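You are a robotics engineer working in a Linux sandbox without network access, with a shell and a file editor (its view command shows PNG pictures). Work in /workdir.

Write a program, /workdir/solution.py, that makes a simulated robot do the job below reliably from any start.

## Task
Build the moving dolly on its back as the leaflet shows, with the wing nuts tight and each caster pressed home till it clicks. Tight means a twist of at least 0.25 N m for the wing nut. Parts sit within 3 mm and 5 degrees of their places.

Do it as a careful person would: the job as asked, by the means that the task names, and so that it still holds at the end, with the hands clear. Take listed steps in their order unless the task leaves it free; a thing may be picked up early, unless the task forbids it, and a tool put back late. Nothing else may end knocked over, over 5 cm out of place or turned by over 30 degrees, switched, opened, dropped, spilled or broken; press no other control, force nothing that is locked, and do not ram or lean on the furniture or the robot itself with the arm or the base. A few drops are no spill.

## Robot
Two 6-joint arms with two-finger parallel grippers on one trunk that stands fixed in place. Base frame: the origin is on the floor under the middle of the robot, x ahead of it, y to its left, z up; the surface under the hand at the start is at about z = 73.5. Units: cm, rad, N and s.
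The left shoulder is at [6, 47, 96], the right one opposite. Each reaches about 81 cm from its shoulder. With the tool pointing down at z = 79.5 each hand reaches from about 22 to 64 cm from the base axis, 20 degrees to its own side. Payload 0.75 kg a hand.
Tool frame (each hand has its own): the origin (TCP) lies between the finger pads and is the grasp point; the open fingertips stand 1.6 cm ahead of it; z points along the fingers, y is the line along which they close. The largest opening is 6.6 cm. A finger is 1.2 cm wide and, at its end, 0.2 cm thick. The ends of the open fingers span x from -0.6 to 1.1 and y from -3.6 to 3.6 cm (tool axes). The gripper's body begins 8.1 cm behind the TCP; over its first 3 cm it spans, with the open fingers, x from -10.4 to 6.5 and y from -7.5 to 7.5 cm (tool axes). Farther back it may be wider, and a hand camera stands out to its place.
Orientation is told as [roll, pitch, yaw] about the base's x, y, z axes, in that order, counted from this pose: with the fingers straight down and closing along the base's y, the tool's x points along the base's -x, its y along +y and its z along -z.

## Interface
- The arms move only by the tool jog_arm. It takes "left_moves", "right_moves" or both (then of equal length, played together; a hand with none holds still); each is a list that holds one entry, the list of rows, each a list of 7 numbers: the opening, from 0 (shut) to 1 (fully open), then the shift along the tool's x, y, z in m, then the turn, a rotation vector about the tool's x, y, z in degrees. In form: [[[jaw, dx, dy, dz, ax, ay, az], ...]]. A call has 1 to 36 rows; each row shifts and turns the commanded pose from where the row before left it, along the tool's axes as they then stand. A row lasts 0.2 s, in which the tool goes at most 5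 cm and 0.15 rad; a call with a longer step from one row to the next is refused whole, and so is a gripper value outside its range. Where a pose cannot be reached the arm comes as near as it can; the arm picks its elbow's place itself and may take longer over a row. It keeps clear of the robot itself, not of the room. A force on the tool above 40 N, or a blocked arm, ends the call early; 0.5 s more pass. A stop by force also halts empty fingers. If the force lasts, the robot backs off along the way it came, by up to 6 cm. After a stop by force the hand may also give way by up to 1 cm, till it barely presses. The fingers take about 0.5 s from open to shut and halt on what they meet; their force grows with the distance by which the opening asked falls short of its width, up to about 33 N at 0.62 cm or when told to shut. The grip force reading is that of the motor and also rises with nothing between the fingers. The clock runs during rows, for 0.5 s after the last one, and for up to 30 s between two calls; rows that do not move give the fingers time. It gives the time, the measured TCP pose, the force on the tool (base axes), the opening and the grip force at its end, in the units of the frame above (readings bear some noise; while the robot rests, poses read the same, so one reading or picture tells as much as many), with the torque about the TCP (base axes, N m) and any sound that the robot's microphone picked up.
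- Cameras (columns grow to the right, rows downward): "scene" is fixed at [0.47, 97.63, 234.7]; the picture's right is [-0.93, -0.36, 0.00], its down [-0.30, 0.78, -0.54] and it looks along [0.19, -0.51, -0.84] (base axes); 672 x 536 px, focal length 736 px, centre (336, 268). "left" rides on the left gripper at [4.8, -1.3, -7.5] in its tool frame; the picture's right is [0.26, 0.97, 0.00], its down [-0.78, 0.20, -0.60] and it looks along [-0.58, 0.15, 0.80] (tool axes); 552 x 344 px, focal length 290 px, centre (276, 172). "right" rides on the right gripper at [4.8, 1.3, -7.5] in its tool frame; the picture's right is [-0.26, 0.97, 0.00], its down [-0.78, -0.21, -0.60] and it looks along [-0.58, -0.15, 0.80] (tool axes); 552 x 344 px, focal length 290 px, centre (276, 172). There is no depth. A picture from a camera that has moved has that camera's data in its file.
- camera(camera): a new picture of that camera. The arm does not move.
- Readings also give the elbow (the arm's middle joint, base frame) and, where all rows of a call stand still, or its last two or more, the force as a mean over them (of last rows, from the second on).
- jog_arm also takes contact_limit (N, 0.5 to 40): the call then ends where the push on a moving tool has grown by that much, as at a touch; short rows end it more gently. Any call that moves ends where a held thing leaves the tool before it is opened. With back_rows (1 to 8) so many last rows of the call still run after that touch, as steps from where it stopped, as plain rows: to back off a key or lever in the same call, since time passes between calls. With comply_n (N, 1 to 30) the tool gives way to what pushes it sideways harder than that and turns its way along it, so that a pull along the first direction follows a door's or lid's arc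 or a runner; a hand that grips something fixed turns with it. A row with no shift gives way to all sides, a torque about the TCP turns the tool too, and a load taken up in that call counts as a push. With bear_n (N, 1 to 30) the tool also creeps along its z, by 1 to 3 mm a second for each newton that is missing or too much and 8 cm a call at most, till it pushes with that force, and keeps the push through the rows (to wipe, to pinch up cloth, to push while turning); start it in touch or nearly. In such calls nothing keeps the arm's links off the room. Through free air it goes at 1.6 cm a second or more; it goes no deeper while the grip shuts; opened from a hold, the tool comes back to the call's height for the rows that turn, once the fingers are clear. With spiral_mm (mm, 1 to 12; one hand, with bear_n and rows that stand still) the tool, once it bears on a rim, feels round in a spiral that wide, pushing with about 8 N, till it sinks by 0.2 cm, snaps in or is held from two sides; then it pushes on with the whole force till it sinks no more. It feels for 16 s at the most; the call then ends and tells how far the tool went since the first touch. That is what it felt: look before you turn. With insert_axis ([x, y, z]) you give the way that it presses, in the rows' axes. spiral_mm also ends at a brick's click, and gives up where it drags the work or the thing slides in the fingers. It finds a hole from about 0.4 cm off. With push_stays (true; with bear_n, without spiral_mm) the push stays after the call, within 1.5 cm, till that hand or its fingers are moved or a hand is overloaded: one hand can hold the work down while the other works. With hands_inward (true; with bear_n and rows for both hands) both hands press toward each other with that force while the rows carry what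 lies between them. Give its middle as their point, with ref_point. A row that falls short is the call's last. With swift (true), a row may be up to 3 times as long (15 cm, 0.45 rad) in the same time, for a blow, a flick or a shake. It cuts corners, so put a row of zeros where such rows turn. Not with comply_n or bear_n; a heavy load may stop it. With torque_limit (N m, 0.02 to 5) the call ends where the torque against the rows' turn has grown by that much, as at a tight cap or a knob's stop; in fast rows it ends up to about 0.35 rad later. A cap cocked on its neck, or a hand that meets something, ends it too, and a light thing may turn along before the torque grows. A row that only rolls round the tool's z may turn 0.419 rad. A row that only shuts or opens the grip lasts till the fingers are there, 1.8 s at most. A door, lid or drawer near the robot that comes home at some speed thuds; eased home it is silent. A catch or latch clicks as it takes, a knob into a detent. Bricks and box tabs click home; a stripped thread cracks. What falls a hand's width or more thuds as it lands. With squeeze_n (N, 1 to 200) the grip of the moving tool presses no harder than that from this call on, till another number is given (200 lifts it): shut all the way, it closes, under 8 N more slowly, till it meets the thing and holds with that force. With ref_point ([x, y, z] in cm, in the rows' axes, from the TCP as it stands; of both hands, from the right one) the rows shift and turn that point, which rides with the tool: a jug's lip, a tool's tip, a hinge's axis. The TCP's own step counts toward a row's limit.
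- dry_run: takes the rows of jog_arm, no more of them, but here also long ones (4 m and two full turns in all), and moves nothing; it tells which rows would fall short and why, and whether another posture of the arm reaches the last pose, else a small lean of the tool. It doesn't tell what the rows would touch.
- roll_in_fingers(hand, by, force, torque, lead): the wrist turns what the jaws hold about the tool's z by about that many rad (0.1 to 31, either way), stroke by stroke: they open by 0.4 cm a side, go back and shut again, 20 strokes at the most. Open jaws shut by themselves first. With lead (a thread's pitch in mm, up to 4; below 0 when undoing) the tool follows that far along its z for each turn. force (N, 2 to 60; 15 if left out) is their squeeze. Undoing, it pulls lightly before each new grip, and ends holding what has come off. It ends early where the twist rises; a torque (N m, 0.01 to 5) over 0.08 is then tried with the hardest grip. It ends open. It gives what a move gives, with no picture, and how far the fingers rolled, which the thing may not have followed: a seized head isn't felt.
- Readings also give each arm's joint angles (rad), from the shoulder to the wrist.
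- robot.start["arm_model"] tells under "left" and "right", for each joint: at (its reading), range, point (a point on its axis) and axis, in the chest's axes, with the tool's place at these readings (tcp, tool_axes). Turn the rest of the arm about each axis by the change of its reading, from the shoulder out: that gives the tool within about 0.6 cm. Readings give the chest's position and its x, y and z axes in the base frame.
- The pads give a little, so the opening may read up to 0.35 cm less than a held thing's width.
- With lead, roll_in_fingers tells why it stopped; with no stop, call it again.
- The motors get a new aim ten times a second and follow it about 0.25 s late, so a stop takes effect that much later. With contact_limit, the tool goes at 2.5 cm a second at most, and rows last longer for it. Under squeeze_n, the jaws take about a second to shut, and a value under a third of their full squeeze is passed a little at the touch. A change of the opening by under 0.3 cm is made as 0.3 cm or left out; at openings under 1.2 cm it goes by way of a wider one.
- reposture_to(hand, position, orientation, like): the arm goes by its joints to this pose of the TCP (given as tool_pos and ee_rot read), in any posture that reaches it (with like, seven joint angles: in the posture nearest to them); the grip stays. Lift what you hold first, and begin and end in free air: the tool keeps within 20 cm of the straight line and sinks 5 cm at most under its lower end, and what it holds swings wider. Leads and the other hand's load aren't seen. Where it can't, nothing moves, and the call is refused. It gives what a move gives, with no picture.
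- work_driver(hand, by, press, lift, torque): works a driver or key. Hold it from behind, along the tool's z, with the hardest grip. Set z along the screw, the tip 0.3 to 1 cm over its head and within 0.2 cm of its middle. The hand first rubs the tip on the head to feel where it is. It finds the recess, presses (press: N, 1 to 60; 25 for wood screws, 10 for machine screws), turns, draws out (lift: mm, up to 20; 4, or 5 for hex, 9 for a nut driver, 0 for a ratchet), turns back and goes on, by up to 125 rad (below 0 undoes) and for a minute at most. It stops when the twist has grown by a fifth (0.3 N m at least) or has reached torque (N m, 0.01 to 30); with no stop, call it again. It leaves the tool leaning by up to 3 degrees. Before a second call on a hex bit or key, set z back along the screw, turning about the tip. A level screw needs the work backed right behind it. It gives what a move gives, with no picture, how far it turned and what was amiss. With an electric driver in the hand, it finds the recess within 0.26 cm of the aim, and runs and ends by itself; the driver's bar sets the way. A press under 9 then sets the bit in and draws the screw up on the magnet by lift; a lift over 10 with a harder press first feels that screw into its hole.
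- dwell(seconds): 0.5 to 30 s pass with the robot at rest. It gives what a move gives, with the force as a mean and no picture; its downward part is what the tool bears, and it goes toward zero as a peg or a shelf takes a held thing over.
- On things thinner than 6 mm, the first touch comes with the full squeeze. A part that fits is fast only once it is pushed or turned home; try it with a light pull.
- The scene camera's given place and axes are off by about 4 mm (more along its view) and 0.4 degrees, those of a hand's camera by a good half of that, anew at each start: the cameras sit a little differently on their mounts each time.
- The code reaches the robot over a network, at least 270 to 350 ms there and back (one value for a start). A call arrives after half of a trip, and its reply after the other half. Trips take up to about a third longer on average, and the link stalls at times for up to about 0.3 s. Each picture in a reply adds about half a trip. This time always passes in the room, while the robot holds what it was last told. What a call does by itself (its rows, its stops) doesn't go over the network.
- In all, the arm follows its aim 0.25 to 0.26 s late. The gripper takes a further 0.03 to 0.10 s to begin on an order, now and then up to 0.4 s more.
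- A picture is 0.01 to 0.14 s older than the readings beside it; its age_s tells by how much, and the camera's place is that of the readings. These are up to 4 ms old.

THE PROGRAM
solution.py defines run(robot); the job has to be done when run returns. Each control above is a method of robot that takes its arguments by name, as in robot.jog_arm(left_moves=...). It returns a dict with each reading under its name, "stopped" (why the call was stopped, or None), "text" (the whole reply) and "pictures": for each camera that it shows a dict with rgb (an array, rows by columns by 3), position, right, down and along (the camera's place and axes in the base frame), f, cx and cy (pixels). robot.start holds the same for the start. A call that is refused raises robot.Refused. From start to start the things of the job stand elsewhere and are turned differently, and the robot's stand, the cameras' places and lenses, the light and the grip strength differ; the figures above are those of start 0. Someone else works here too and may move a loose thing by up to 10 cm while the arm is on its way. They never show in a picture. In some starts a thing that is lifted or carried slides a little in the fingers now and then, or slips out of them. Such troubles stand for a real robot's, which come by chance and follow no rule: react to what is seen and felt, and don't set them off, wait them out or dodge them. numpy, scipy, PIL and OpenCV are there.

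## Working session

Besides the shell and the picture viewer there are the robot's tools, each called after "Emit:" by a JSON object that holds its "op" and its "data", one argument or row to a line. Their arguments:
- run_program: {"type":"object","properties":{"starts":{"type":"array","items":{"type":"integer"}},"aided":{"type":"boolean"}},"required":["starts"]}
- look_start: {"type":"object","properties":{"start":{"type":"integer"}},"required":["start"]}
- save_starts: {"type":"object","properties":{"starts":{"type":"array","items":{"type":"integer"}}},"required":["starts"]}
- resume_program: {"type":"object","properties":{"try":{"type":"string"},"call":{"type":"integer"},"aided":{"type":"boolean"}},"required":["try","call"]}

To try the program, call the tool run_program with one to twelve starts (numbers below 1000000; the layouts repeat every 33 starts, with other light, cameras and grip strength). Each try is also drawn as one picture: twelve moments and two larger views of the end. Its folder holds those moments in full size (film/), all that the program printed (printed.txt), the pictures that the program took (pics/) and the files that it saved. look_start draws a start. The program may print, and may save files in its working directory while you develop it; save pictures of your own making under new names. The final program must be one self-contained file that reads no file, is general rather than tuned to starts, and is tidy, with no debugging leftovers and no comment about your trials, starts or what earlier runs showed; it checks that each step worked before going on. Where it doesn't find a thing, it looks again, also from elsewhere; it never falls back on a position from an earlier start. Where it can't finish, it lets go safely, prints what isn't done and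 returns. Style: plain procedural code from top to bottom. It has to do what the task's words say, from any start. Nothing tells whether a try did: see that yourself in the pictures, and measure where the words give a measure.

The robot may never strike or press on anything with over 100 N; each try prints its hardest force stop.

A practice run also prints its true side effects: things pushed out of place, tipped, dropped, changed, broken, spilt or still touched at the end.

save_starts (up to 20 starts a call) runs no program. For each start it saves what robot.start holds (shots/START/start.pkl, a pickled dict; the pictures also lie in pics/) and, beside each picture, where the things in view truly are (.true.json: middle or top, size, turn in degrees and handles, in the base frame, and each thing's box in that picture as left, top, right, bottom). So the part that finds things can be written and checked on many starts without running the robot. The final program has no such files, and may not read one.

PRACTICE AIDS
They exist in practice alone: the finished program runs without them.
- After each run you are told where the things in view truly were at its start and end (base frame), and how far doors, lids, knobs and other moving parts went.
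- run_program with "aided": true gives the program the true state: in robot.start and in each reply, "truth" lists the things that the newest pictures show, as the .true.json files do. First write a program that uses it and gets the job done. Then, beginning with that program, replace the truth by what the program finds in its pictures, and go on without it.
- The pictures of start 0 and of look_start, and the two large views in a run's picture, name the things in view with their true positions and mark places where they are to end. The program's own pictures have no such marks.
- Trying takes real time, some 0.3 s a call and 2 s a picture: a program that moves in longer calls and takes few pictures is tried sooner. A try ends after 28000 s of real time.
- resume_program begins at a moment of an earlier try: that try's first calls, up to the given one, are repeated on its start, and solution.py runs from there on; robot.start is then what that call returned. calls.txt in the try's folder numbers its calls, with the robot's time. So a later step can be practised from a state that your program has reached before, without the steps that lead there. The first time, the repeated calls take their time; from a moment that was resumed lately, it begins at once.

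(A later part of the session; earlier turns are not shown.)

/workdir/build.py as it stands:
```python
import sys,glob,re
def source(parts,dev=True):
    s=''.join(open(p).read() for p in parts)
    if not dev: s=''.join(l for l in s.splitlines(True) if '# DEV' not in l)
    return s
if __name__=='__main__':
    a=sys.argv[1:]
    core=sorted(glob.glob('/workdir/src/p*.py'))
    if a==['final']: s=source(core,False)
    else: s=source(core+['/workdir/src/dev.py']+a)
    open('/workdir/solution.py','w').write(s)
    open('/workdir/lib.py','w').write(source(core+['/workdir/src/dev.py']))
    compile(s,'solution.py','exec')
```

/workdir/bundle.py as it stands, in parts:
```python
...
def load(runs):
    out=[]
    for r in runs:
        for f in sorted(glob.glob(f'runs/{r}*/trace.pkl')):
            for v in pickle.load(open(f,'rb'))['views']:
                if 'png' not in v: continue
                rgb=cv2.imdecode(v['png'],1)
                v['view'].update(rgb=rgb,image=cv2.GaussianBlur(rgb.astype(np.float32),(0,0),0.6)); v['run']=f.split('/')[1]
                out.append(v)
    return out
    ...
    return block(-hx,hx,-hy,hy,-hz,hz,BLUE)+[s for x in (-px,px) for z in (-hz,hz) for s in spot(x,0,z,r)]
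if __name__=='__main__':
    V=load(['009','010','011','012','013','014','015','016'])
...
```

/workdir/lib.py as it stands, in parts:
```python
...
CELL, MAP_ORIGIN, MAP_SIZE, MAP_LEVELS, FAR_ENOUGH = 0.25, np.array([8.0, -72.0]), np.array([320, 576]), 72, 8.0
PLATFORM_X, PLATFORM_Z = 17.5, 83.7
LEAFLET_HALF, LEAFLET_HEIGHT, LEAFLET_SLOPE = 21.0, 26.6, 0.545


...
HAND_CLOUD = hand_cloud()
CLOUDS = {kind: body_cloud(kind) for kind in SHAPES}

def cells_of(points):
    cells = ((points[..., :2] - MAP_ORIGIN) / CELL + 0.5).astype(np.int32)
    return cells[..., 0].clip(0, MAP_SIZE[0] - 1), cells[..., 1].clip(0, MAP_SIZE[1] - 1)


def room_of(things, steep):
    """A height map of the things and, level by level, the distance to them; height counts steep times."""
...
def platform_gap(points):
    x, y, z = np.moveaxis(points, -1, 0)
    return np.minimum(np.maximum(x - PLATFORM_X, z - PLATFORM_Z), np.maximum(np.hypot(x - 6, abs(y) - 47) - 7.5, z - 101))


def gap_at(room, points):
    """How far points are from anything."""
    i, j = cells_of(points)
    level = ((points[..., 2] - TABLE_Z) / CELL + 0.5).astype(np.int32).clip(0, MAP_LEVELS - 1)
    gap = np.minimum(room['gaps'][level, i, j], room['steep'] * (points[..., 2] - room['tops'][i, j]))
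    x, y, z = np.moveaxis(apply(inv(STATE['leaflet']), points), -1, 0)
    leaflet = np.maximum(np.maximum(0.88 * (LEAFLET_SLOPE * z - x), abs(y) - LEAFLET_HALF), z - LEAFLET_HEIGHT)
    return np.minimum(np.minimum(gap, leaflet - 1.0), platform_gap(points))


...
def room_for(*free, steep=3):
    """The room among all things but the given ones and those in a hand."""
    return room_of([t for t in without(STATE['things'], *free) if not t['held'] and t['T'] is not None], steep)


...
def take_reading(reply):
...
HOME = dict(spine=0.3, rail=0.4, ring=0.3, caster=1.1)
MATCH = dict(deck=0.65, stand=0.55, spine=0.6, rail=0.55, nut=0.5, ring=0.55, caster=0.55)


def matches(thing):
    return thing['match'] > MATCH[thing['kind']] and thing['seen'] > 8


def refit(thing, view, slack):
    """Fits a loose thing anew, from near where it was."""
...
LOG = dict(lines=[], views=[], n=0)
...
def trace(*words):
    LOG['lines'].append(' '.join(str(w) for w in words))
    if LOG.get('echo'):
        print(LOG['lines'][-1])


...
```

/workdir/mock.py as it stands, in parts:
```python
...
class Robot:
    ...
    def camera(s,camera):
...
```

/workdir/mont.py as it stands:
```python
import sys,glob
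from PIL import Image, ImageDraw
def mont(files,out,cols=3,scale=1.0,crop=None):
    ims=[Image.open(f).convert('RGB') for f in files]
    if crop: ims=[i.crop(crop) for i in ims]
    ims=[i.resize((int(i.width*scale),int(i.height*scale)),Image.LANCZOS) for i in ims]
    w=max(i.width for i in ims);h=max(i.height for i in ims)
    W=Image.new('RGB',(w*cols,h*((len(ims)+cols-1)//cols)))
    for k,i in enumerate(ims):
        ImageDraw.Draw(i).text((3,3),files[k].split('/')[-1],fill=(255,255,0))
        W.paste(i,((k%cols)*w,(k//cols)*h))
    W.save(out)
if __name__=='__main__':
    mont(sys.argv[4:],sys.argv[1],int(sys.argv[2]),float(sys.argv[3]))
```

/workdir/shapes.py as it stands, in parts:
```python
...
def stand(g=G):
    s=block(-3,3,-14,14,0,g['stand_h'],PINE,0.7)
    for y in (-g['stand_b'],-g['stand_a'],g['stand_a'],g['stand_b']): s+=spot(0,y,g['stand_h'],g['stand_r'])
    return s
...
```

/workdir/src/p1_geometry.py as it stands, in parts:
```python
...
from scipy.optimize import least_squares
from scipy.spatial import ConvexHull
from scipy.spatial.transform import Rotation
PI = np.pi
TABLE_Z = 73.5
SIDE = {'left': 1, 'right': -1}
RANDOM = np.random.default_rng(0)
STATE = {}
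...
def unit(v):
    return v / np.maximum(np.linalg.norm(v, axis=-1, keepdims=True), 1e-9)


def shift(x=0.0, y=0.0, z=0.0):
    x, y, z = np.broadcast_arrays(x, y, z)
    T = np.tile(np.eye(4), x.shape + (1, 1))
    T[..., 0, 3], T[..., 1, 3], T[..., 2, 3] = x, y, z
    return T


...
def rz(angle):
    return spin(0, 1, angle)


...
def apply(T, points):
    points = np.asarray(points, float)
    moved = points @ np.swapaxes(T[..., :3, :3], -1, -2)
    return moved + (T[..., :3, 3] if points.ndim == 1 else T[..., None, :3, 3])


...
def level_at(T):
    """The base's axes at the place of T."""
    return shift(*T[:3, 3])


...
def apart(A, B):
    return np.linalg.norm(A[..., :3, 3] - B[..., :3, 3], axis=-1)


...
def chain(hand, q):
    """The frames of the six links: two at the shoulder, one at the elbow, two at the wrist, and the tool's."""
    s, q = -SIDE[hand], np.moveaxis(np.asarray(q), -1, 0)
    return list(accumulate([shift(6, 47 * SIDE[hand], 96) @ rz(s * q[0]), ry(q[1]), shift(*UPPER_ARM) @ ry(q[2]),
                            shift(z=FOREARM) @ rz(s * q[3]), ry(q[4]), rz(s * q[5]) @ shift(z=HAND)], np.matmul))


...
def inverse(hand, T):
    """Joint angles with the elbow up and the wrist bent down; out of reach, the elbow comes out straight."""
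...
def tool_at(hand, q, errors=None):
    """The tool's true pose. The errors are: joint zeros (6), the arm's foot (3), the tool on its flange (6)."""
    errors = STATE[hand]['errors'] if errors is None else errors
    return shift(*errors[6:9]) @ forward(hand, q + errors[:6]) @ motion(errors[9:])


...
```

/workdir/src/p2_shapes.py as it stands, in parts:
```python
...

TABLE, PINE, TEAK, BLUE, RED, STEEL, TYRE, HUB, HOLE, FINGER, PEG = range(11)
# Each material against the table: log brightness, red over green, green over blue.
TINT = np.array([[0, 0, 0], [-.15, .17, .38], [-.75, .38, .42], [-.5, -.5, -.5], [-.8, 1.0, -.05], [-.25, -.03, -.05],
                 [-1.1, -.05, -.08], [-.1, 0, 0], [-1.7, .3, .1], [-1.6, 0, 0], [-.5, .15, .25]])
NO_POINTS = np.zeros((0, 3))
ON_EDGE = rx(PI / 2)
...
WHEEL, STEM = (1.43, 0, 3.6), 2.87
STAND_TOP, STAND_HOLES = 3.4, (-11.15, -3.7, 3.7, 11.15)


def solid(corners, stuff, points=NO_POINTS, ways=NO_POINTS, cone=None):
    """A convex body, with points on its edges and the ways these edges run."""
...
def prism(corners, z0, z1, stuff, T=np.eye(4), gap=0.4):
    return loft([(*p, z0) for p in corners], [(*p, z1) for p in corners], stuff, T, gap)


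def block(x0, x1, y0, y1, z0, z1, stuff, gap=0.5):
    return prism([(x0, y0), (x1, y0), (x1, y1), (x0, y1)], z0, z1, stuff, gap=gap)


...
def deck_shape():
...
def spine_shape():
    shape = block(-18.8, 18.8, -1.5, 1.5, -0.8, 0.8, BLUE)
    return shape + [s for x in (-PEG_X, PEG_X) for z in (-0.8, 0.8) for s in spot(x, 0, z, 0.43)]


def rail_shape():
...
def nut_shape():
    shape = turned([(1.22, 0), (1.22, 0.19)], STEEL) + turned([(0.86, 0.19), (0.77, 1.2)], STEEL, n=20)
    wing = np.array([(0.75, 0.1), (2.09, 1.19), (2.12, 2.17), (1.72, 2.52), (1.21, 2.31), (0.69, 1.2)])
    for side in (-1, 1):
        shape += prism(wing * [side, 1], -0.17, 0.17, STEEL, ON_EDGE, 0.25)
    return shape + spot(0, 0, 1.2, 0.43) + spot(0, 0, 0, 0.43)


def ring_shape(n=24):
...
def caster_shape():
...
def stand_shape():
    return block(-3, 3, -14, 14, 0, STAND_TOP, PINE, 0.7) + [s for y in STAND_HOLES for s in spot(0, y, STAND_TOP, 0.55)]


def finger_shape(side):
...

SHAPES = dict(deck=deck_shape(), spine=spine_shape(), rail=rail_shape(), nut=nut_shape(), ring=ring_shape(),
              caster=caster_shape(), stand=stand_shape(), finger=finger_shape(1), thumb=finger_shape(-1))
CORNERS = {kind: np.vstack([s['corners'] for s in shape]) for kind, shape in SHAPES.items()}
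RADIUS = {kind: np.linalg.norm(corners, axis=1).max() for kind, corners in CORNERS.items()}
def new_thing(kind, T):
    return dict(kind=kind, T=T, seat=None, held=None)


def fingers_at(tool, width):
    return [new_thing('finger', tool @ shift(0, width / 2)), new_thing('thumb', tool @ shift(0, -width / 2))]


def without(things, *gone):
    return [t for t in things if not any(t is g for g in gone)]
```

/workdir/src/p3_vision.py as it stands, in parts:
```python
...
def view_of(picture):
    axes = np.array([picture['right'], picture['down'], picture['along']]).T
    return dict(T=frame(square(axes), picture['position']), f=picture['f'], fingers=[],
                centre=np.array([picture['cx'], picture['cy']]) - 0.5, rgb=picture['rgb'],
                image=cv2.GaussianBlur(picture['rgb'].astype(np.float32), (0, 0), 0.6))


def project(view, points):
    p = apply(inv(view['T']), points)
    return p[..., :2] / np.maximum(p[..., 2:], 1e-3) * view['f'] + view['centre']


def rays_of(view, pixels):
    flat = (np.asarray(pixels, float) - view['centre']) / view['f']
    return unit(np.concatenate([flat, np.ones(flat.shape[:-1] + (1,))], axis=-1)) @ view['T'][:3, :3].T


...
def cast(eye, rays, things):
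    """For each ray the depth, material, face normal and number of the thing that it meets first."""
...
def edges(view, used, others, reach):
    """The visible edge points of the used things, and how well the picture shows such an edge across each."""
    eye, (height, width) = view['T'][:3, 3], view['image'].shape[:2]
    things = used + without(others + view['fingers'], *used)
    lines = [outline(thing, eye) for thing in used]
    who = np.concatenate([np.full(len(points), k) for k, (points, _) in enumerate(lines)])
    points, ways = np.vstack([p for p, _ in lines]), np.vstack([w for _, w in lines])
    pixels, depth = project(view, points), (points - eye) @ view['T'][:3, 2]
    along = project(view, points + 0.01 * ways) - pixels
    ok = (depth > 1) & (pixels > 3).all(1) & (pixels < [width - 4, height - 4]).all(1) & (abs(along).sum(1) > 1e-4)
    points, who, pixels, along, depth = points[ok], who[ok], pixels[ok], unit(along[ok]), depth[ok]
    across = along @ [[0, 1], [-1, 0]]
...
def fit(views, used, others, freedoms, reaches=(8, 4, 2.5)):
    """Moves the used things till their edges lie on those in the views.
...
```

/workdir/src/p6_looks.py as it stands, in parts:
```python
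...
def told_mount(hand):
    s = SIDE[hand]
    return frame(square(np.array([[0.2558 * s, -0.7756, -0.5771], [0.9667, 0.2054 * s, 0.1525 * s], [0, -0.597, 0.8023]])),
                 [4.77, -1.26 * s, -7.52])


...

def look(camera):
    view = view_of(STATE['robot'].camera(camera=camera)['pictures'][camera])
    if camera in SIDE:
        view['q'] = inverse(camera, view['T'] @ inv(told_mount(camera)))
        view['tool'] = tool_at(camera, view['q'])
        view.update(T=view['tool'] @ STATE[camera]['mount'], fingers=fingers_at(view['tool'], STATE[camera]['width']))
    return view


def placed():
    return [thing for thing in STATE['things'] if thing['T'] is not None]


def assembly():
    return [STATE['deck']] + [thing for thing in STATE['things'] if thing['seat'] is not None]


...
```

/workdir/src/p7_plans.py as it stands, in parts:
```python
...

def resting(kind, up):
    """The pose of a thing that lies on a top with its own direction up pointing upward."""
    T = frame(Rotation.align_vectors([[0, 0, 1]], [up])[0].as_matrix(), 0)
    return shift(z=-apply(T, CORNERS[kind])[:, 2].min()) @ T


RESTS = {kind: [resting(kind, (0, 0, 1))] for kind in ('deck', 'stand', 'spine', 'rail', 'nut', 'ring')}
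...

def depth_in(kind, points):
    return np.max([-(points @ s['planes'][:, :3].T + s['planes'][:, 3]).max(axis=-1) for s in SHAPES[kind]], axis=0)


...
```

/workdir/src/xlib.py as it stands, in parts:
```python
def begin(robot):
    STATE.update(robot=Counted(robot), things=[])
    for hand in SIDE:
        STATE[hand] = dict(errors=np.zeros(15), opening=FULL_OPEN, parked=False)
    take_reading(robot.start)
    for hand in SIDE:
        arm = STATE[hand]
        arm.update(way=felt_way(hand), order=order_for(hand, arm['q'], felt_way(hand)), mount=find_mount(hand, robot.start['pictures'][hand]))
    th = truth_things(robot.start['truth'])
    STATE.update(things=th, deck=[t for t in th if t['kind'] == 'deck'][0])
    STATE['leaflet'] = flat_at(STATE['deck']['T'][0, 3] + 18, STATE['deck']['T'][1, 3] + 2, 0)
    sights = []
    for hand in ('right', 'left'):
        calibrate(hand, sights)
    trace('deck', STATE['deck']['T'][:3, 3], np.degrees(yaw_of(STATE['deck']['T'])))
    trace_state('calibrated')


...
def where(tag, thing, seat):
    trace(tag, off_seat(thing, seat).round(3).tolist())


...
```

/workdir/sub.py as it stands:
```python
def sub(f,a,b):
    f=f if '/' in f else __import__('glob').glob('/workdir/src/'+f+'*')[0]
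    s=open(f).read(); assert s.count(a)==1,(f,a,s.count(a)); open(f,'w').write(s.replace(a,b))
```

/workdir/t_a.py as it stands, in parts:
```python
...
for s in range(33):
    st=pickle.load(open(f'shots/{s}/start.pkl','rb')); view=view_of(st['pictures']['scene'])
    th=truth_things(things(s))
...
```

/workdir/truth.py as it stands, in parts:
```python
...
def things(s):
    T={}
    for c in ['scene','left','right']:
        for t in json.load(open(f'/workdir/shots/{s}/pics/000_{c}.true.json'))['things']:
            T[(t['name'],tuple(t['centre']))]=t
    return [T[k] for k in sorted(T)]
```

```bash
cd /workdir && python - <<'E'
from sub import sub
sub('p2','TABLE, PINE, TEAK, BLUE, RED, STEEL, TYRE, HUB, HOLE, FINGER, PEG = range(11)','TABLE, PINE, TEAK, BLUE, RED, STEEL, TYRE, HUB, HOLE, ROBOT, PEG, PAPER = range(12)')
sub('p2','[-1.6, 0, 0], [-.5, .15, .25]])','[-1.6, 0, 0], [-.5, .15, .25], [0, 0.02, 0.08]])')
sub('p2','''SHAPES = dict(deck=deck_shape(), spine=spine_shape(), rail=rail_shape(), nut=nut_shape(), ring=ring_shape(),
              caster=caster_shape(), stand=stand_shape(), finger=finger_shape(1), thumb=finger_shape(-1))''',
'''def leaflet_shape():
    top = LEAFLET_SLOPE * LEAFLET_HEIGHT
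    return prism([(0, 0), (0.1, 0), (top + 0.1, LEAFLET_HEIGHT), (top, LEAFLET_HEIGHT)], -LEAFLET_HALF, LEAFLET_HALF, PAPER, ON_EDGE, 1.0)


SHAPES = dict(deck=deck_shape(), spine=spine_shape(), rail=rail_shape(), nut=nut_shape(), ring=ring_shape(),
              caster=caster_shape(), stand=stand_shape(), leaflet=leaflet_shape(), finger=finger_shape(1), thumb=finger_shape(-1),
              link=block(-4.5, 6.5, -5.5, 5.5, -4, 33, ROBOT, 50), palm=block(-10.5, 7, -7.5, 7.5, -22, -4, ROBOT, 50),
              foot=block(-9, 9, -9, 9, -13, 3, ROBOT, 50), platform=block(-20, PLATFORM_X, -60, 60, 76.4, PLATFORM_Z, ROBOT, 200))''')
sub('p2',"STAND_TOP, STAND_HOLES = 3.4, (-11.15, -3.7, 3.7, 11.15)\n","STAND_TOP, STAND_HOLES = 3.4, (-11.15, -3.7, 3.7, 11.15)\nLEAFLET_HALF, LEAFLET_HEIGHT, LEAFLET_SLOPE = 21.0, 26.6, 0.545\nPLATFORM_X, PLATFORM_Z = 17.5, 83.7\n")
sub('p4',"PLATFORM_X, PLATFORM_Z = 17.5, 83.7\nLEAFLET_HALF, LEAFLET_HEIGHT, LEAFLET_SLOPE = 21.0, 26.6, 0.545\n","")
sub('p4',"""    x, y, z = np.moveaxis(apply(inv(STATE['leaflet']), points), -1, 0)
    leaflet = np.maximum(np.maximum(0.88 * (LEAFLET_SLOPE * z - x), abs(y) - LEAFLET_HALF), z - LEAFLET_HEIGHT)
    return np.minimum(np.minimum(gap, leaflet - 1.0), platform_gap(points))""","""    for leaflet in all_of('leaflet'):
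        x, y, z = np.moveaxis(apply(inv(leaflet['T']), points), -1, 0)
        gap = np.minimum(gap, np.maximum(np.maximum(0.88 * (LEAFLET_SLOPE * z - x), abs(y) - LEAFLET_HALF), z - LEAFLET_HEIGHT) - 1)
    return np.minimum(gap, platform_gap(points))""")
sub('p4',"if not t['held'] and t['T'] is not None], steep)","if not t['held'] and t['kind'] != 'leaflet'], steep)")
sub('p4',"for kind in SHAPES}","for kind in ('spine', 'rail', 'nut', 'ring', 'caster')}")
sub('p2','''def without(things, *gone):''','''def all_of(kind):
    return [thing for thing in STATE['things'] if thing['kind'] == kind]


def without(things, *gone):''')
s=open('src/p6_looks.py').read()
a=s.index('def look(camera)'); b=s.index('def assembly()')
s=s[:a]+'''def robot_in_view(camera, tool=None):
    """The parts of the robot that may hide something from a camera."""
    parts = [new_thing('platform', np.eye(4))]
    for hand in SIDE:
        links = chain(hand, STATE[hand]['q'])
        parts.append(new_thing('foot', links[0]))
        if hand == camera:
            parts += fingers_at(tool, STATE[hand]['width'])
        else:
            parts += [new_thing('link', links[1]), new_thing('link', links[2]), new_thing('palm', links[5])]
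            parts += fingers_at(links[5], STATE[hand]['width'])
    return parts


def look(camera):
    view = view_of(STATE['robot'].camera(camera=camera)['pictures'][camera])
    if camera in SIDE:
        view['q'] = inverse(camera, view['T'] @ inv(told_mount(camera)))
        view['tool'] = tool_at(camera, view['q'])
        view['T'] = view['tool'] @ STATE[camera]['mount']
    return dict(view, camera=camera, robot=robot_in_view(camera, view.get('tool')))


'''+s[b:]
open('src/p6_looks.py','w').write(s)
s=open('src/p7_plans.py').read()
a=s.index('def resting('); b=s.index('def depth_in')
rest=s[a:b]; s=s[:a]+s[b:]
open('src/p7_plans.py','w').write(s)
open('src/p6b_finding.py','w').write('''

# ---------------------------------------------------------------- finding things

'''+rest.rstrip('\n')+'''
RESTS['caster'].append(np.eye(4))
RESTS['leaflet'] = [np.eye(4)]
COLOUR = dict(deck=PINE, leaflet=PAPER, stand=PINE, spine=BLUE, rail=TEAK, ring=RED, caster=TYRE, nut=STEEL)
MATCH = dict(deck=0.65, leaflet=0.3, stand=0.55, spine=0.6, rail=0.6, nut=0.55, ring=0.6, caster=0.6)
# The materials in light and shade, against the table: log brightness, red over green, green over blue.
PAINTS = np.array([(0, 0, 0, TABLE), (-0.45, 0, 0, TABLE), (-0.15, 0.145, 0.27, PINE), (-0.6, 0.17, 0.25, PINE), (-0.7, 0.32, 0.33, TEAK),
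                   (-1.2, 0.34, 0.28, TEAK), (-0.48, -0.33, -0.4, BLUE), (-0.85, 0.88, 0.06, RED), (-1.15, 0, -0.02, TYRE)])
TABLE_LOW, TABLE_HIGH = np.array([16, -62]), np.array([84, 64])


def stencil_of(kind, rest):
    """Points on a resting thing's own colour, and points just beside it."""
    corners, step = apply(rest, CORNERS[kind]), min(0.2 + RADIUS[kind] / 40, 0.6)
    rim = (2, 4) if kind == 'leaflet' else (0.6, 1.3)
    x, y = np.meshgrid(*(np.arange(corners[:, k].min() - rim[1], corners[:, k].max() + rim[1], step) for k in (0, 1)))
    points = np.c_[x.ravel(), y.ravel(), np.zeros(x.size)]
    rays = unit(points - [0, 0, 2000])
    depth, stuff, _, _ = cast(np.array([0, 0, 2000]), rays, [new_thing(kind, rest)])
    points[:, 2] = 2000 + depth * rays[:, 2]
    inside = points[stuff == COLOUR[kind]]
    far, nearest = cKDTree(inside[:, :2]).query(points[:, :2])
    points[:, 2] = inside[nearest, 2]
    beside = points[(far > rim[0]) & (far < rim[1])]
    return RANDOM.choice(inside, 70), RANDOM.choice(beside, 70)


STENCILS = {kind: [stencil_of(kind, rest) for rest in RESTS[kind]] for kind in COLOUR}


def on_table(points):
    return ((points[..., :2] > TABLE_LOW) & (points[..., :2] < TABLE_HIGH)).all(axis=-1)


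def foreseen(view, things):
    """For each pixel the material, owner and point that the known things make it show."""
    height, width = view['image'].shape[:2]
    rays, eye = rays_of(view, np.stack(np.meshgrid(np.arange(width), np.arange(height)), axis=-1).reshape(-1, 2)), view['T'][:3, 3]
    depth, stuff, _, owner = cast(eye, rays, things)
    depth = np.minimum(depth, (eye[2] - TABLE_Z) / np.maximum(-rays[:, 2], 1e-3))
    return stuff.reshape(height, width), owner.reshape(height, width), (eye + depth[:, None] * rays).reshape(height, width, 3)


def grown(mask, pixels):
    return cv2.dilate(mask.astype(np.uint8), cv2.getStructuringElement(cv2.MORPH_ELLIPSE, (2 * pixels + 1,) * 2)) > 0


def paints_of(view, bare):
    """The material that each pixel's colour speaks for, and where there is fine grey detail."""
    logs = np.log(view['image'] + 8)
    tints = np.dstack([logs.mean(axis=2), logs[..., 0] - logs[..., 1], logs[..., 1] - logs[..., 2]])
    white = STATE['white'].get(view['camera'], np.array([5.3, 0.07, 0.12]))
    if bare.sum() > 4000:
        white = np.median(tints[bare & (tints[..., 0] >= np.median(tints[bare, 0]))], axis=0)
        STATE['white'][view['camera']] = white
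    paint = PAINTS[(((tints[:, :, None] - white - PAINTS[:, :3]) * [0.3, 1, 1]) ** 2).sum(axis=3).argmin(axis=2), 3]
    smooth = cv2.GaussianBlur(tints[..., 0], (0, 0), 0.8)
    detail = cv2.morphologyEx(smooth, cv2.MORPH_GRADIENT, np.ones((3, 3))) > 0.11
    return paint, detail & ((paint == TABLE) | (paint == TYRE))


def stencil_scores(view, clues, stencil, poses):
    """From 1.5, where the clues fill the stencil and end at its edge, down to -1.5."""
    means = []
    for points in stencil:
        u, v = np.moveaxis(project(view, apply(poses, points)) + 1.5, -1, 0)
        means.append(clues[v.clip(0, len(clues) - 1).astype(int), u.clip(0, clues.shape[1] - 1).astype(int)].mean(axis=-1))
    return means[0] - 0.5 * means[1]


def lay_stencil(view, clues, kind, stencil, tops, places):
    """The level poses, best first, that lay a stencil on the clues, by a random search that begins at the given places."""
    for spread in (0, 1, 0.6, 0.35, 0.2):
        if spread:
            noise = spread * RANDOM.normal(size=(500, 3)) * [0.5 + RADIUS[kind] / 10, 0.5 + RADIUS[kind] / 10, 0.12]
            places = np.vstack([places, RANDOM.choice(places, 500) + noise])
        poses = shift(places[:, 0], places[:, 1], tops[cells_of(places)]) @ rz(places[:, 2])
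        scores = stencil_scores(view, clues, stencil, poses) - 3 * ~on_table(places)
        best = np.argsort(-scores)[:12]
        places = places[best]
    return scores[best[0]], poses[best[0]]


def guesses(kind, pose, rest):
    """The poses that a thing may have whose colour lies as in the given one."""
    if kind == 'nut':
        return [pose @ rz(k * PI / 6) @ rest for k in range(6)]
    if kind != 'caster':
        return [pose @ rest]
    wheel = apply(pose @ rest, WHEEL)
    poses = [shift(*wheel[:2], pose[2, 3]) @ rz(k * PI / 6) @ shift(*-apply(r, WHEEL)[:2]) @ r for r in RESTS[kind][:2] for k in range(12)]
    holes = [stand['T'] @ shift(0, y, STAND_TOP) for stand in all_of('stand') for y in STAND_HOLES]
    return poses + [hole @ rz(k * PI / 6) for hole in holes if np.hypot(*(hole[:2, 3] - wheel[:2])) < 4.5 for k in range(12)]


def matches(thing):
    return thing['match'] > MATCH[thing['kind']] and thing['seen'] > 8


def fit_loose(view, thing, slack, turn=None):
    """A copy of a thing that is fitted to the view, as it may have slid and turned so far."""
    trial, tilt = dict(thing), 0.08 if thing['kind'] == 'caster' else 0.01
    spread = [slack, slack, 0.1 + tilt, tilt, tilt, turn or slack / max(RADIUS[thing['kind']], 3) * 1.5]
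    reach = int(1.8 * slack * view['f'] / apart(view['T'], thing['T'])) + 6
    near = [t for t in without(STATE['things'], thing) if apart(t['T'], thing['T']) < RADIUS[t['kind']] + RADIUS[thing['kind']] + 10]
    doubt = fit([view], [trial], near, [([trial], level_at(thing['T']), spread)], (reach, 6, 3, 2.5))
    return dict(trial, doubt=np.inf if doubt is None else np.sqrt(doubt[0, 0] + doubt[1, 1]))


def discover(view, kinds):
    """Adds to the known things those of the given kinds that the view shows and that are not yet accounted for."""
    stuff, owner, points = foreseen(view, view['robot'] + STATE['things'])
    hidden = grown(stuff == ROBOT, 5)
    paint, detail = paints_of(view, (stuff == TABLE) & ~hidden & on_table(points))
    tops = room_of([t for t in STATE['things'] if t['seat'] is not None or t['kind'] in ('deck', 'stand')], 1)['tops']
    for kind in kinds:
        colour = COLOUR[kind]
        if kind == 'leaflet':
            shows = grown(detail, 4) & ~grown(stuff == PINE, 4)
        elif kind == 'nut':
            shows = grown(detail & ~grown(np.isin(stuff, (STEEL, TYRE, HUB, HOLE, PAPER)), 6) & (paint == TABLE), 1)
            shows &= ~(grown(stuff == TABLE, 4) & grown(stuff != TABLE, 4))
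        else:
            shows = (paint == colour) & ~grown((stuff == colour) | (stuff == PAPER), 3)
        for _ in range(8):
            clues = np.pad(np.where(hidden, 0, np.where(shows, 1, -1)), 1)
            seeds = points[shows & ~hidden & on_table(points)]
            if len(seeds) < 30:
                break
            stencil, rest = STENCILS[kind][0], RESTS[kind][0]
            yaws = RANDOM.uniform(-1, 1, 3000) * (0.6 if kind == 'leaflet' else PI)
            marks = (rz(yaws)[:, :3, :3] @ RANDOM.choice(stencil[0], 3000)[..., None])[..., 0]
            seeds, eye = RANDOM.choice(seeds, 3000), view['T'][:3, 3]
            seeds = seeds + (eye - seeds) * marks[:, 2:] / (eye[2] - seeds[:, 2:])
            score, pose = lay_stencil(view, clues, kind, stencil, tops, np.c_[(seeds - marks)[:, :2], yaws])
            if score < 0.45:
                break
            best = max((fit_loose(view, new_thing(kind, T), 0.5 + 1.5 * (kind == 'leaflet'), 0.2 if RADIUS[kind] < 8 else 0.04)
                        for T in guesses(kind, pose, rest)), key=lambda t: t['match'] * t['seen'] ** 0.2)
            good = matches(best) and best['doubt'] < 0.4
            trace('found' if good else 'rejected', kind, best['T'][:3, 3], 'score %.2f match %.2f seen %.0f doubt %.2f' % (score, best['match'], best['seen'], best['doubt']))  # DEV
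            covered, own, _ = foreseen(view, [best if good else new_thing(kind, pose @ rest)])
            shows &= ~grown(own == 0, 4)
            if good:
                STATE['things'].append(best)
                stuff = np.where(own == 0, covered, stuff)
                if kind in ('deck', 'leaflet', 'stand', 'spine'):
                    break
''')
E
sed -i 's/\bFINGER\b/ROBOT/g' src/p*.py && sed -i "s/view\['fingers'\]/view['robot']/; s/fingers=\[\],/robot=[],/" src/p3_vision.py && sed -i "s/placed()/STATE['things']/g" src/p*.py && sed -i 's/from scipy.spatial import ConvexHull/from scipy.spatial import ConvexHull, cKDTree/' src/p1_geometry.py && python - <<'E'
from sub import sub
sub('p8',"MATCH = dict(deck=0.65, stand=0.55, spine=0.6, rail=0.55, nut=0.5, ring=0.55, caster=0.55)\n","")
sub('p8','''def matches(thing):
    return thing['match'] > MATCH[thing['kind']] and thing['seen'] > 8


''','')
sub('./bundle.py',"v['run']=f.split('/')[1]","v['run']=f.split('/')[1]; v['view'].setdefault('robot',v['view'].get('fingers'))")
E
mv src/p6_looks.py src/p6a_looks.py; python build.py src/xlib.py src/x7.py
cat > t_c.py <<'E'
from bundle import *
from truth import things
import time
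def draw(view,th,scale=1.5):
    im=cv2.resize(view['rgb'],None,fx=scale,fy=scale,interpolation=cv2.INTER_CUBIC)
    for t in th:
        if t['kind'] in L.COLOUR:
            e=edges(view,[t],th,2)
            for p in (e['pixels'] if e else []): cv2.circle(im,tuple(np.round(((p+.5)*scale-.5)*16).astype(int)),12,(0,255,0) if t['kind']!='nut' else (255,0,255),-1,cv2.LINE_AA,4)
    return im[...,::-1]
if __name__=='__main__':
  for s in map(int,sys.argv[1:]):
    st=pickle.load(open(f'shots/{s}/start.pkl','rb'))
    L.STATE.update(things=[],white={},left={},right={}); take_reading(st)
    view=dict(view_of(st['pictures']['scene']),camera='scene',robot=robot_in_view('scene'))
    L.LOG['lines']=[]; t0=time.time()
    discover(view,('deck','leaflet'))
    tr=[t for t in things(s) if 'deck' in t['name']][0]
    print(s,'%.1fs'%(time.time()-t0),tr['centre'][:2],'|'.join(L.LOG['lines']))
    cv2.imwrite(f'v/s{s}.png',draw(view,L.STATE['things'],1))
E
python t_c.py $(seq 0 32) | cut -c1-250
```

```text
0 0.5s [41.8, -0.2] found deck [43.72  0.81 73.51] score 1.17 match 0.93 seen 248 doubt 0.11|found leaflet [65.95 -1.12 73.51] score 1.33 match 0.99 seen 86 doubt 0.16
1 0.4s [41.1, 2.8] rejected deck [37.88 -7.41 73.5 ] score 0.86 match 0.03 seen 193 doubt 0.30|found leaflet [62.87  6.04 73.51] score 1.01 match 1.00 seen 62 doubt 0.28
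2 0.4s [43.2, -0.1] found leaflet [63.29  0.1  73.49] score 0.76 match 0.99 seen 63 doubt 0.24
3 0.5s [47.0, 3.0] rejected deck [46.31  4.19 73.49] score 0.90 match 0.33 seen 120 doubt 0.21|rejected leaflet [73.34 22.14 73.5 ] score 0.94 match 0.35 seen 63 doubt 0.60
4 0.5s [41.6, 9.7] found deck [42.6  10.36 73.47] score 1.33 match 0.92 seen 322 doubt 0.12|found leaflet [62.12 19.14 73.51] score 1.14 match 0.99 seen 71 doubt 0.20
5 0.5s [43.9, 2.7] found deck [43.5   3.16 73.5 ] score 1.22 match 0.95 seen 261 doubt 0.12|found leaflet [63.   14.06 73.51] score 1.27 match 0.99 seen 100 doubt 0.15
6 0.4s [42.9, 10.5] found deck [42.03 11.29 73.52] score 1.37 match 0.97 seen 362 doubt 0.11|found leaflet [62.91 12.13 73.47] score 1.21 match 0.98 seen 86 doubt 0.20
7 0.5s [39.8, 0.9] rejected deck [41.47  9.64 73.5 ] score 0.53 match 0.08 seen 155 doubt 0.39|rejected leaflet [ 35.6  -38.58  73.5 ] score 0.59 match 0.17 seen 50 doubt 0.39|rejected leaflet [61.09 15.97 73.5 ] score 0.63 match 0.29 seen 39 doubt 1
8 0.4s [42.0, -2.0] rejected deck [45.7   0.63 73.5 ] score 0.89 match 0.08 seen 215 doubt 0.27|found leaflet [61.33  7.83 73.51] score 1.15 match 0.83 seen 94 doubt 0.19
9 0.5s [42.4, 6.1] rejected deck [43.08 11.84 73.48] score 0.61 match 0.25 seen 189 doubt 0.23|found leaflet [63.57  7.46 73.49] score 1.04 match 1.00 seen 85 doubt 0.22
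10 0.5s [42.5, 3.1] found deck [43.09  3.03 73.45] score 1.15 match 0.98 seen 265 doubt 0.14|rejected leaflet [67.02 18.79 73.5 ] score 0.78 match 0.39 seen 54 doubt 0.46
11 0.4s [43.8, 3.4] found leaflet [63.66  0.1  73.5 ] score 0.58 match 0.99 seen 54 doubt 0.25
12 0.5s [47.5, 4.7] rejected deck [47.34  9.6  73.5 ] score 0.92 match 0.17 seen 209 doubt 0.28|rejected deck [ 50.16 -29.83  73.48] score 0.54 match 0.15 seen 297 doubt 0.20|found leaflet [65.02 17.9  73.5 ] score 1.21 match 0.99 seen 100 doubt 0.13
13 0.3s [43.1, 2.6] found leaflet [62.3   3.86 73.49] score 0.79 match 0.98 seen 45 doubt 0.33
14 0.5s [41.6, 10.6] rejected deck [42.8 19.7 73.5] score 0.77 match 0.11 seen 243 doubt 0.22|found leaflet [59.21  5.35 73.5 ] score 0.89 match 0.63 seen 73 doubt 0.28
15 0.5s [44.1, -6.0] rejected deck [41.55 -9.06 73.52] score 0.47 match 0.63 seen 102 doubt 0.33|rejected leaflet [64.83 10.7  73.5 ] score 0.64 match 0.33 seen 38 doubt 1.29|rejected leaflet [ 32.67 -43.59  73.5 ] score 0.51 match 0.27 seen 51 doubt
16 0.4s [44.8, 11.4] rejected deck [45.64 15.08 73.5 ] score 1.14 match 0.25 seen 250 doubt 0.17|found leaflet [62.07 12.38 73.53] score 1.16 match 0.98 seen 88 doubt 0.16
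17 0.5s [36.1, -0.3] rejected deck [39.31  4.21 73.5 ] score 0.50 match 0.08 seen 116 doubt 0.34|rejected deck [ 49.62 -37.57  73.51] score 0.48 match 0.16 seen 233 doubt 0.22|found leaflet [57.28 -0.56 73.51] score 1.09 match 1.00 seen 88 doubt 0.17
18 0.5s [44.5, 5.8] rejected leaflet [30.7  29.89 73.5 ] score 0.48 match 0.39 seen 15 doubt 1.64
19 0.5s [48.6, 10.6] rejected deck [44.31 19.15 73.49] score 0.71 match 0.10 seen 185 doubt 0.33|found leaflet [68.38  5.11 73.53] score 1.19 match 0.99 seen 102 doubt 0.13
20 0.6s [42.6, 0.7] rejected deck [46.91  9.88 73.49] score 0.59 match 0.14 seen 200 doubt 0.27|rejected leaflet [65.37  9.38 73.5 ] score 0.76 match 0.27 seen 48 doubt 0.48|rejected leaflet [16.93  8.96 73.5 ] score 0.46 match 0.21 seen 32 doubt 0.8
21 0.5s [43.5, 6.2] rejected leaflet [72.23 32.32 73.5 ] score 0.78 match 0.55 seen 40 doubt 1.42|found leaflet [65.62  3.28 73.5 ] score 0.61 match 0.99 seen 49 doubt 0.26
22 0.5s [49.6, 1.1] rejected deck [48.93  8.36 73.52] score 0.98 match 0.27 seen 187 doubt 0.23|found leaflet [67.57  3.22 73.49] score 0.94 match 0.66 seen 67 doubt 0.40
23 0.7s [48.2, 0.0] rejected deck [46.44 -6.06 73.5 ] score 0.56 match 0.08 seen 132 doubt 0.38|rejected deck [ 49.04 -38.84  73.48] score 0.49 match 0.18 seen 231 doubt 0.25|rejected leaflet [65.98  2.1  73.49] score 0.91 match 0.44 seen 62 doubt 0.
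24 0.5s [37.9, -0.8] rejected deck [36.35 -5.53 73.5 ] score 0.66 match 0.02 seen 164 doubt 0.27|found leaflet [58.69  1.53 73.52] score 0.77 match 1.00 seen 63 doubt 0.17
25 0.5s [40.8, 4.9] rejected deck [42.31 21.36 73.5 ] score 0.64 match 0.10 seen 176 doubt 0.30|found leaflet [65.07 10.79 73.51] score 0.87 match 1.00 seen 53 doubt 0.27
26 0.8s [42.1, 4.4] rejected deck [46.18  5.88 73.5 ] score 0.83 match 0.08 seen 259 doubt 0.35|rejected leaflet [60.88 -4.01 73.5 ] score 1.03 match 0.83 seen 71 doubt 0.42|rejected leaflet [ 23.31 -35.99  73.5 ] score 0.61 match 0.39 seen 26 doubt 
27 0.4s [43.2, 0.1] found deck [43.44  0.43 73.42] score 1.40 match 0.93 seen 354 doubt 0.12|found leaflet [62.    2.82 73.48] score 1.14 match 0.83 seen 76 doubt 0.27
28 0.4s [43.9, 15.4] found leaflet [61.04 14.35 73.49] score 0.81 match 0.49 seen 53 doubt 0.35
29 0.5s [41.0, 4.1] rejected deck [ 47.63 -30.12  73.5 ] score 0.47 match 0.10 seen 307 doubt 0.15|found leaflet [62.98  5.7  73.5 ] score 0.87 match 0.98 seen 56 doubt 0.25
30 0.7s [42.4, 0.5] rejected deck [44.48 -4.62 73.5 ] score 0.90 match 0.18 seen 227 doubt 0.30|rejected leaflet [ 62.58 -25.96  73.5 ] score 0.99 match 0.23 seen 74 doubt 0.47|rejected leaflet [ 21.54 -43.34  73.5 ] score 0.77 match 0.35 seen 51 dou
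31 0.5s [44.9, 5.3] rejected deck [47.51 10.36 73.5 ] score 0.83 match 0.10 seen 225 doubt 0.20|found leaflet [63.48  3.71 73.48] score 1.02 match 0.98 seen 89 doubt 0.19
32 0.4s [48.9, 8.1] found deck [49.48  8.28 73.46] score 1.43 match 0.96 seen 323 doubt 0.14|found leaflet [66.83  6.3  73.49] score 1.24 match 0.99 seen 76 doubt 0.24
```

```bash
cd /workdir && python - <<'E'
from sub import sub
sub('p6b','''    hidden = grown(stuff == ROBOT, 5)
    paint, detail = paints_of(view, (stuff == TABLE) & ~hidden & on_table(points))
''','''    paint, detail = paints_of(view, (stuff == TABLE) & on_table(points))
    hidden = grown(grown(stuff == ROBOT, 8) & np.isin(paint, (TYRE, TABLE)) & (view['image'].mean(axis=2) < 120), 3)
''')
sub('p6b','return RANDOM.choice(inside, 70), RANDOM.choice(beside, 70)','return [RANDOM.choice(some, 50 + int(6 * RADIUS[kind])) for some in (inside, beside)]')
sub('p6b','for spread in (0, 1, 0.6, 0.35, 0.2):','for spread in (0, 1, 1, 0.6, 0.4, 0.25, 0.15):')
sub('p6b',"0.5 + 1.5 * (kind == 'leaflet'), 0.2 if RADIUS[kind] < 8 else 0.04)","0.4 + RADIUS[kind] / 20, 0.2 if RADIUS[kind] < 8 else 0.05)")
E
python build.py src/xlib.py src/x7.py; python t_c.py $(seq 0 32) | cut -c1-200 | grep 'rej\|^[0-9]* [0-9.]*s \[[^]]*\] found leaf'; python mont.py v/a.png 3 0.75 v/s{2,3,7,13,18,20}.png
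```

```text
2 0.7s [43.2, -0.1] rejected deck [45.25  5.41 73.5 ] score 0.67 match 0.34 seen 86 doubt 0.26|found leaflet [63.29  0.11 73.49] score 0.91 match 0.99 seen 63 doubt 0.25
3 0.7s [47.0, 3.0] found deck [47.42  3.87 73.53] score 1.08 match 0.98 seen 113 doubt 0.16|rejected leaflet [68.82  8.84 73.5 ] score 0.90 match 1.00 seen 34 doubt 0.58
7 0.9s [39.8, 0.9] found deck [38.97 -0.77 73.5 ] score 0.91 match 0.92 seen 113 doubt 0.21|rejected leaflet [58.3   2.19 73.5 ] score 0.69 match 1.00 seen 26 doubt 0.62|rejected leaflet [ 33.78 -41.8
10 0.7s [42.5, 3.1] found deck [43.04  2.99 73.49] score 1.22 match 0.98 seen 265 doubt 0.14|rejected leaflet [65.53 13.25 73.5 ] score 0.83 match 0.28 seen 36 doubt 1.99
11 0.7s [43.8, 3.4] rejected deck [42.96 -4.63 73.5 ] score 0.65 match 0.23 seen 81 doubt 0.51|found leaflet [63.66  0.34 73.48] score 0.77 match 0.91 seen 53 doubt 0.33
15 0.7s [44.1, -6.0] found deck [43.01 -8.42 73.5 ] score 0.86 match 0.90 seen 98 doubt 0.23|rejected leaflet [64.58 13.42 73.5 ] score 0.72 match 0.37 seen 40 doubt 1.56
18 1.1s [44.5, 5.8] rejected deck [49.61 10.92 73.5 ] score 0.48 match 0.20 seen 23 doubt 1.05|rejected leaflet [66.32  0.27 73.49] score 0.60 match 0.53 seen 21 doubt 0.95|rejected leaflet [27.92 28.
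20 0.7s [42.6, 0.7] rejected deck [42.41  6.42 73.5 ] score 0.75 match 0.26 seen 173 doubt 0.20|found leaflet [62.08  2.37 73.49] score 0.81 match 0.98 seen 61 doubt 0.26
29 0.8s [41.0, 4.1] rejected deck [42.74 14.6  73.5 ] score 0.67 match 0.19 seen 63 doubt 0.50|found leaflet [63.    5.89 73.49] score 0.96 match 0.94 seen 55 doubt 0.26
30 1.9s [42.4, 0.5] found deck [41.98 -1.69 73.49] score 1.16 match 0.95 seen 212 doubt 0.24|rejected leaflet [ 58.72 -24.32  73.5 ] score 1.00 match 0.35 seen 74 doubt 0.63|rejected leaflet [67.78 -7
```

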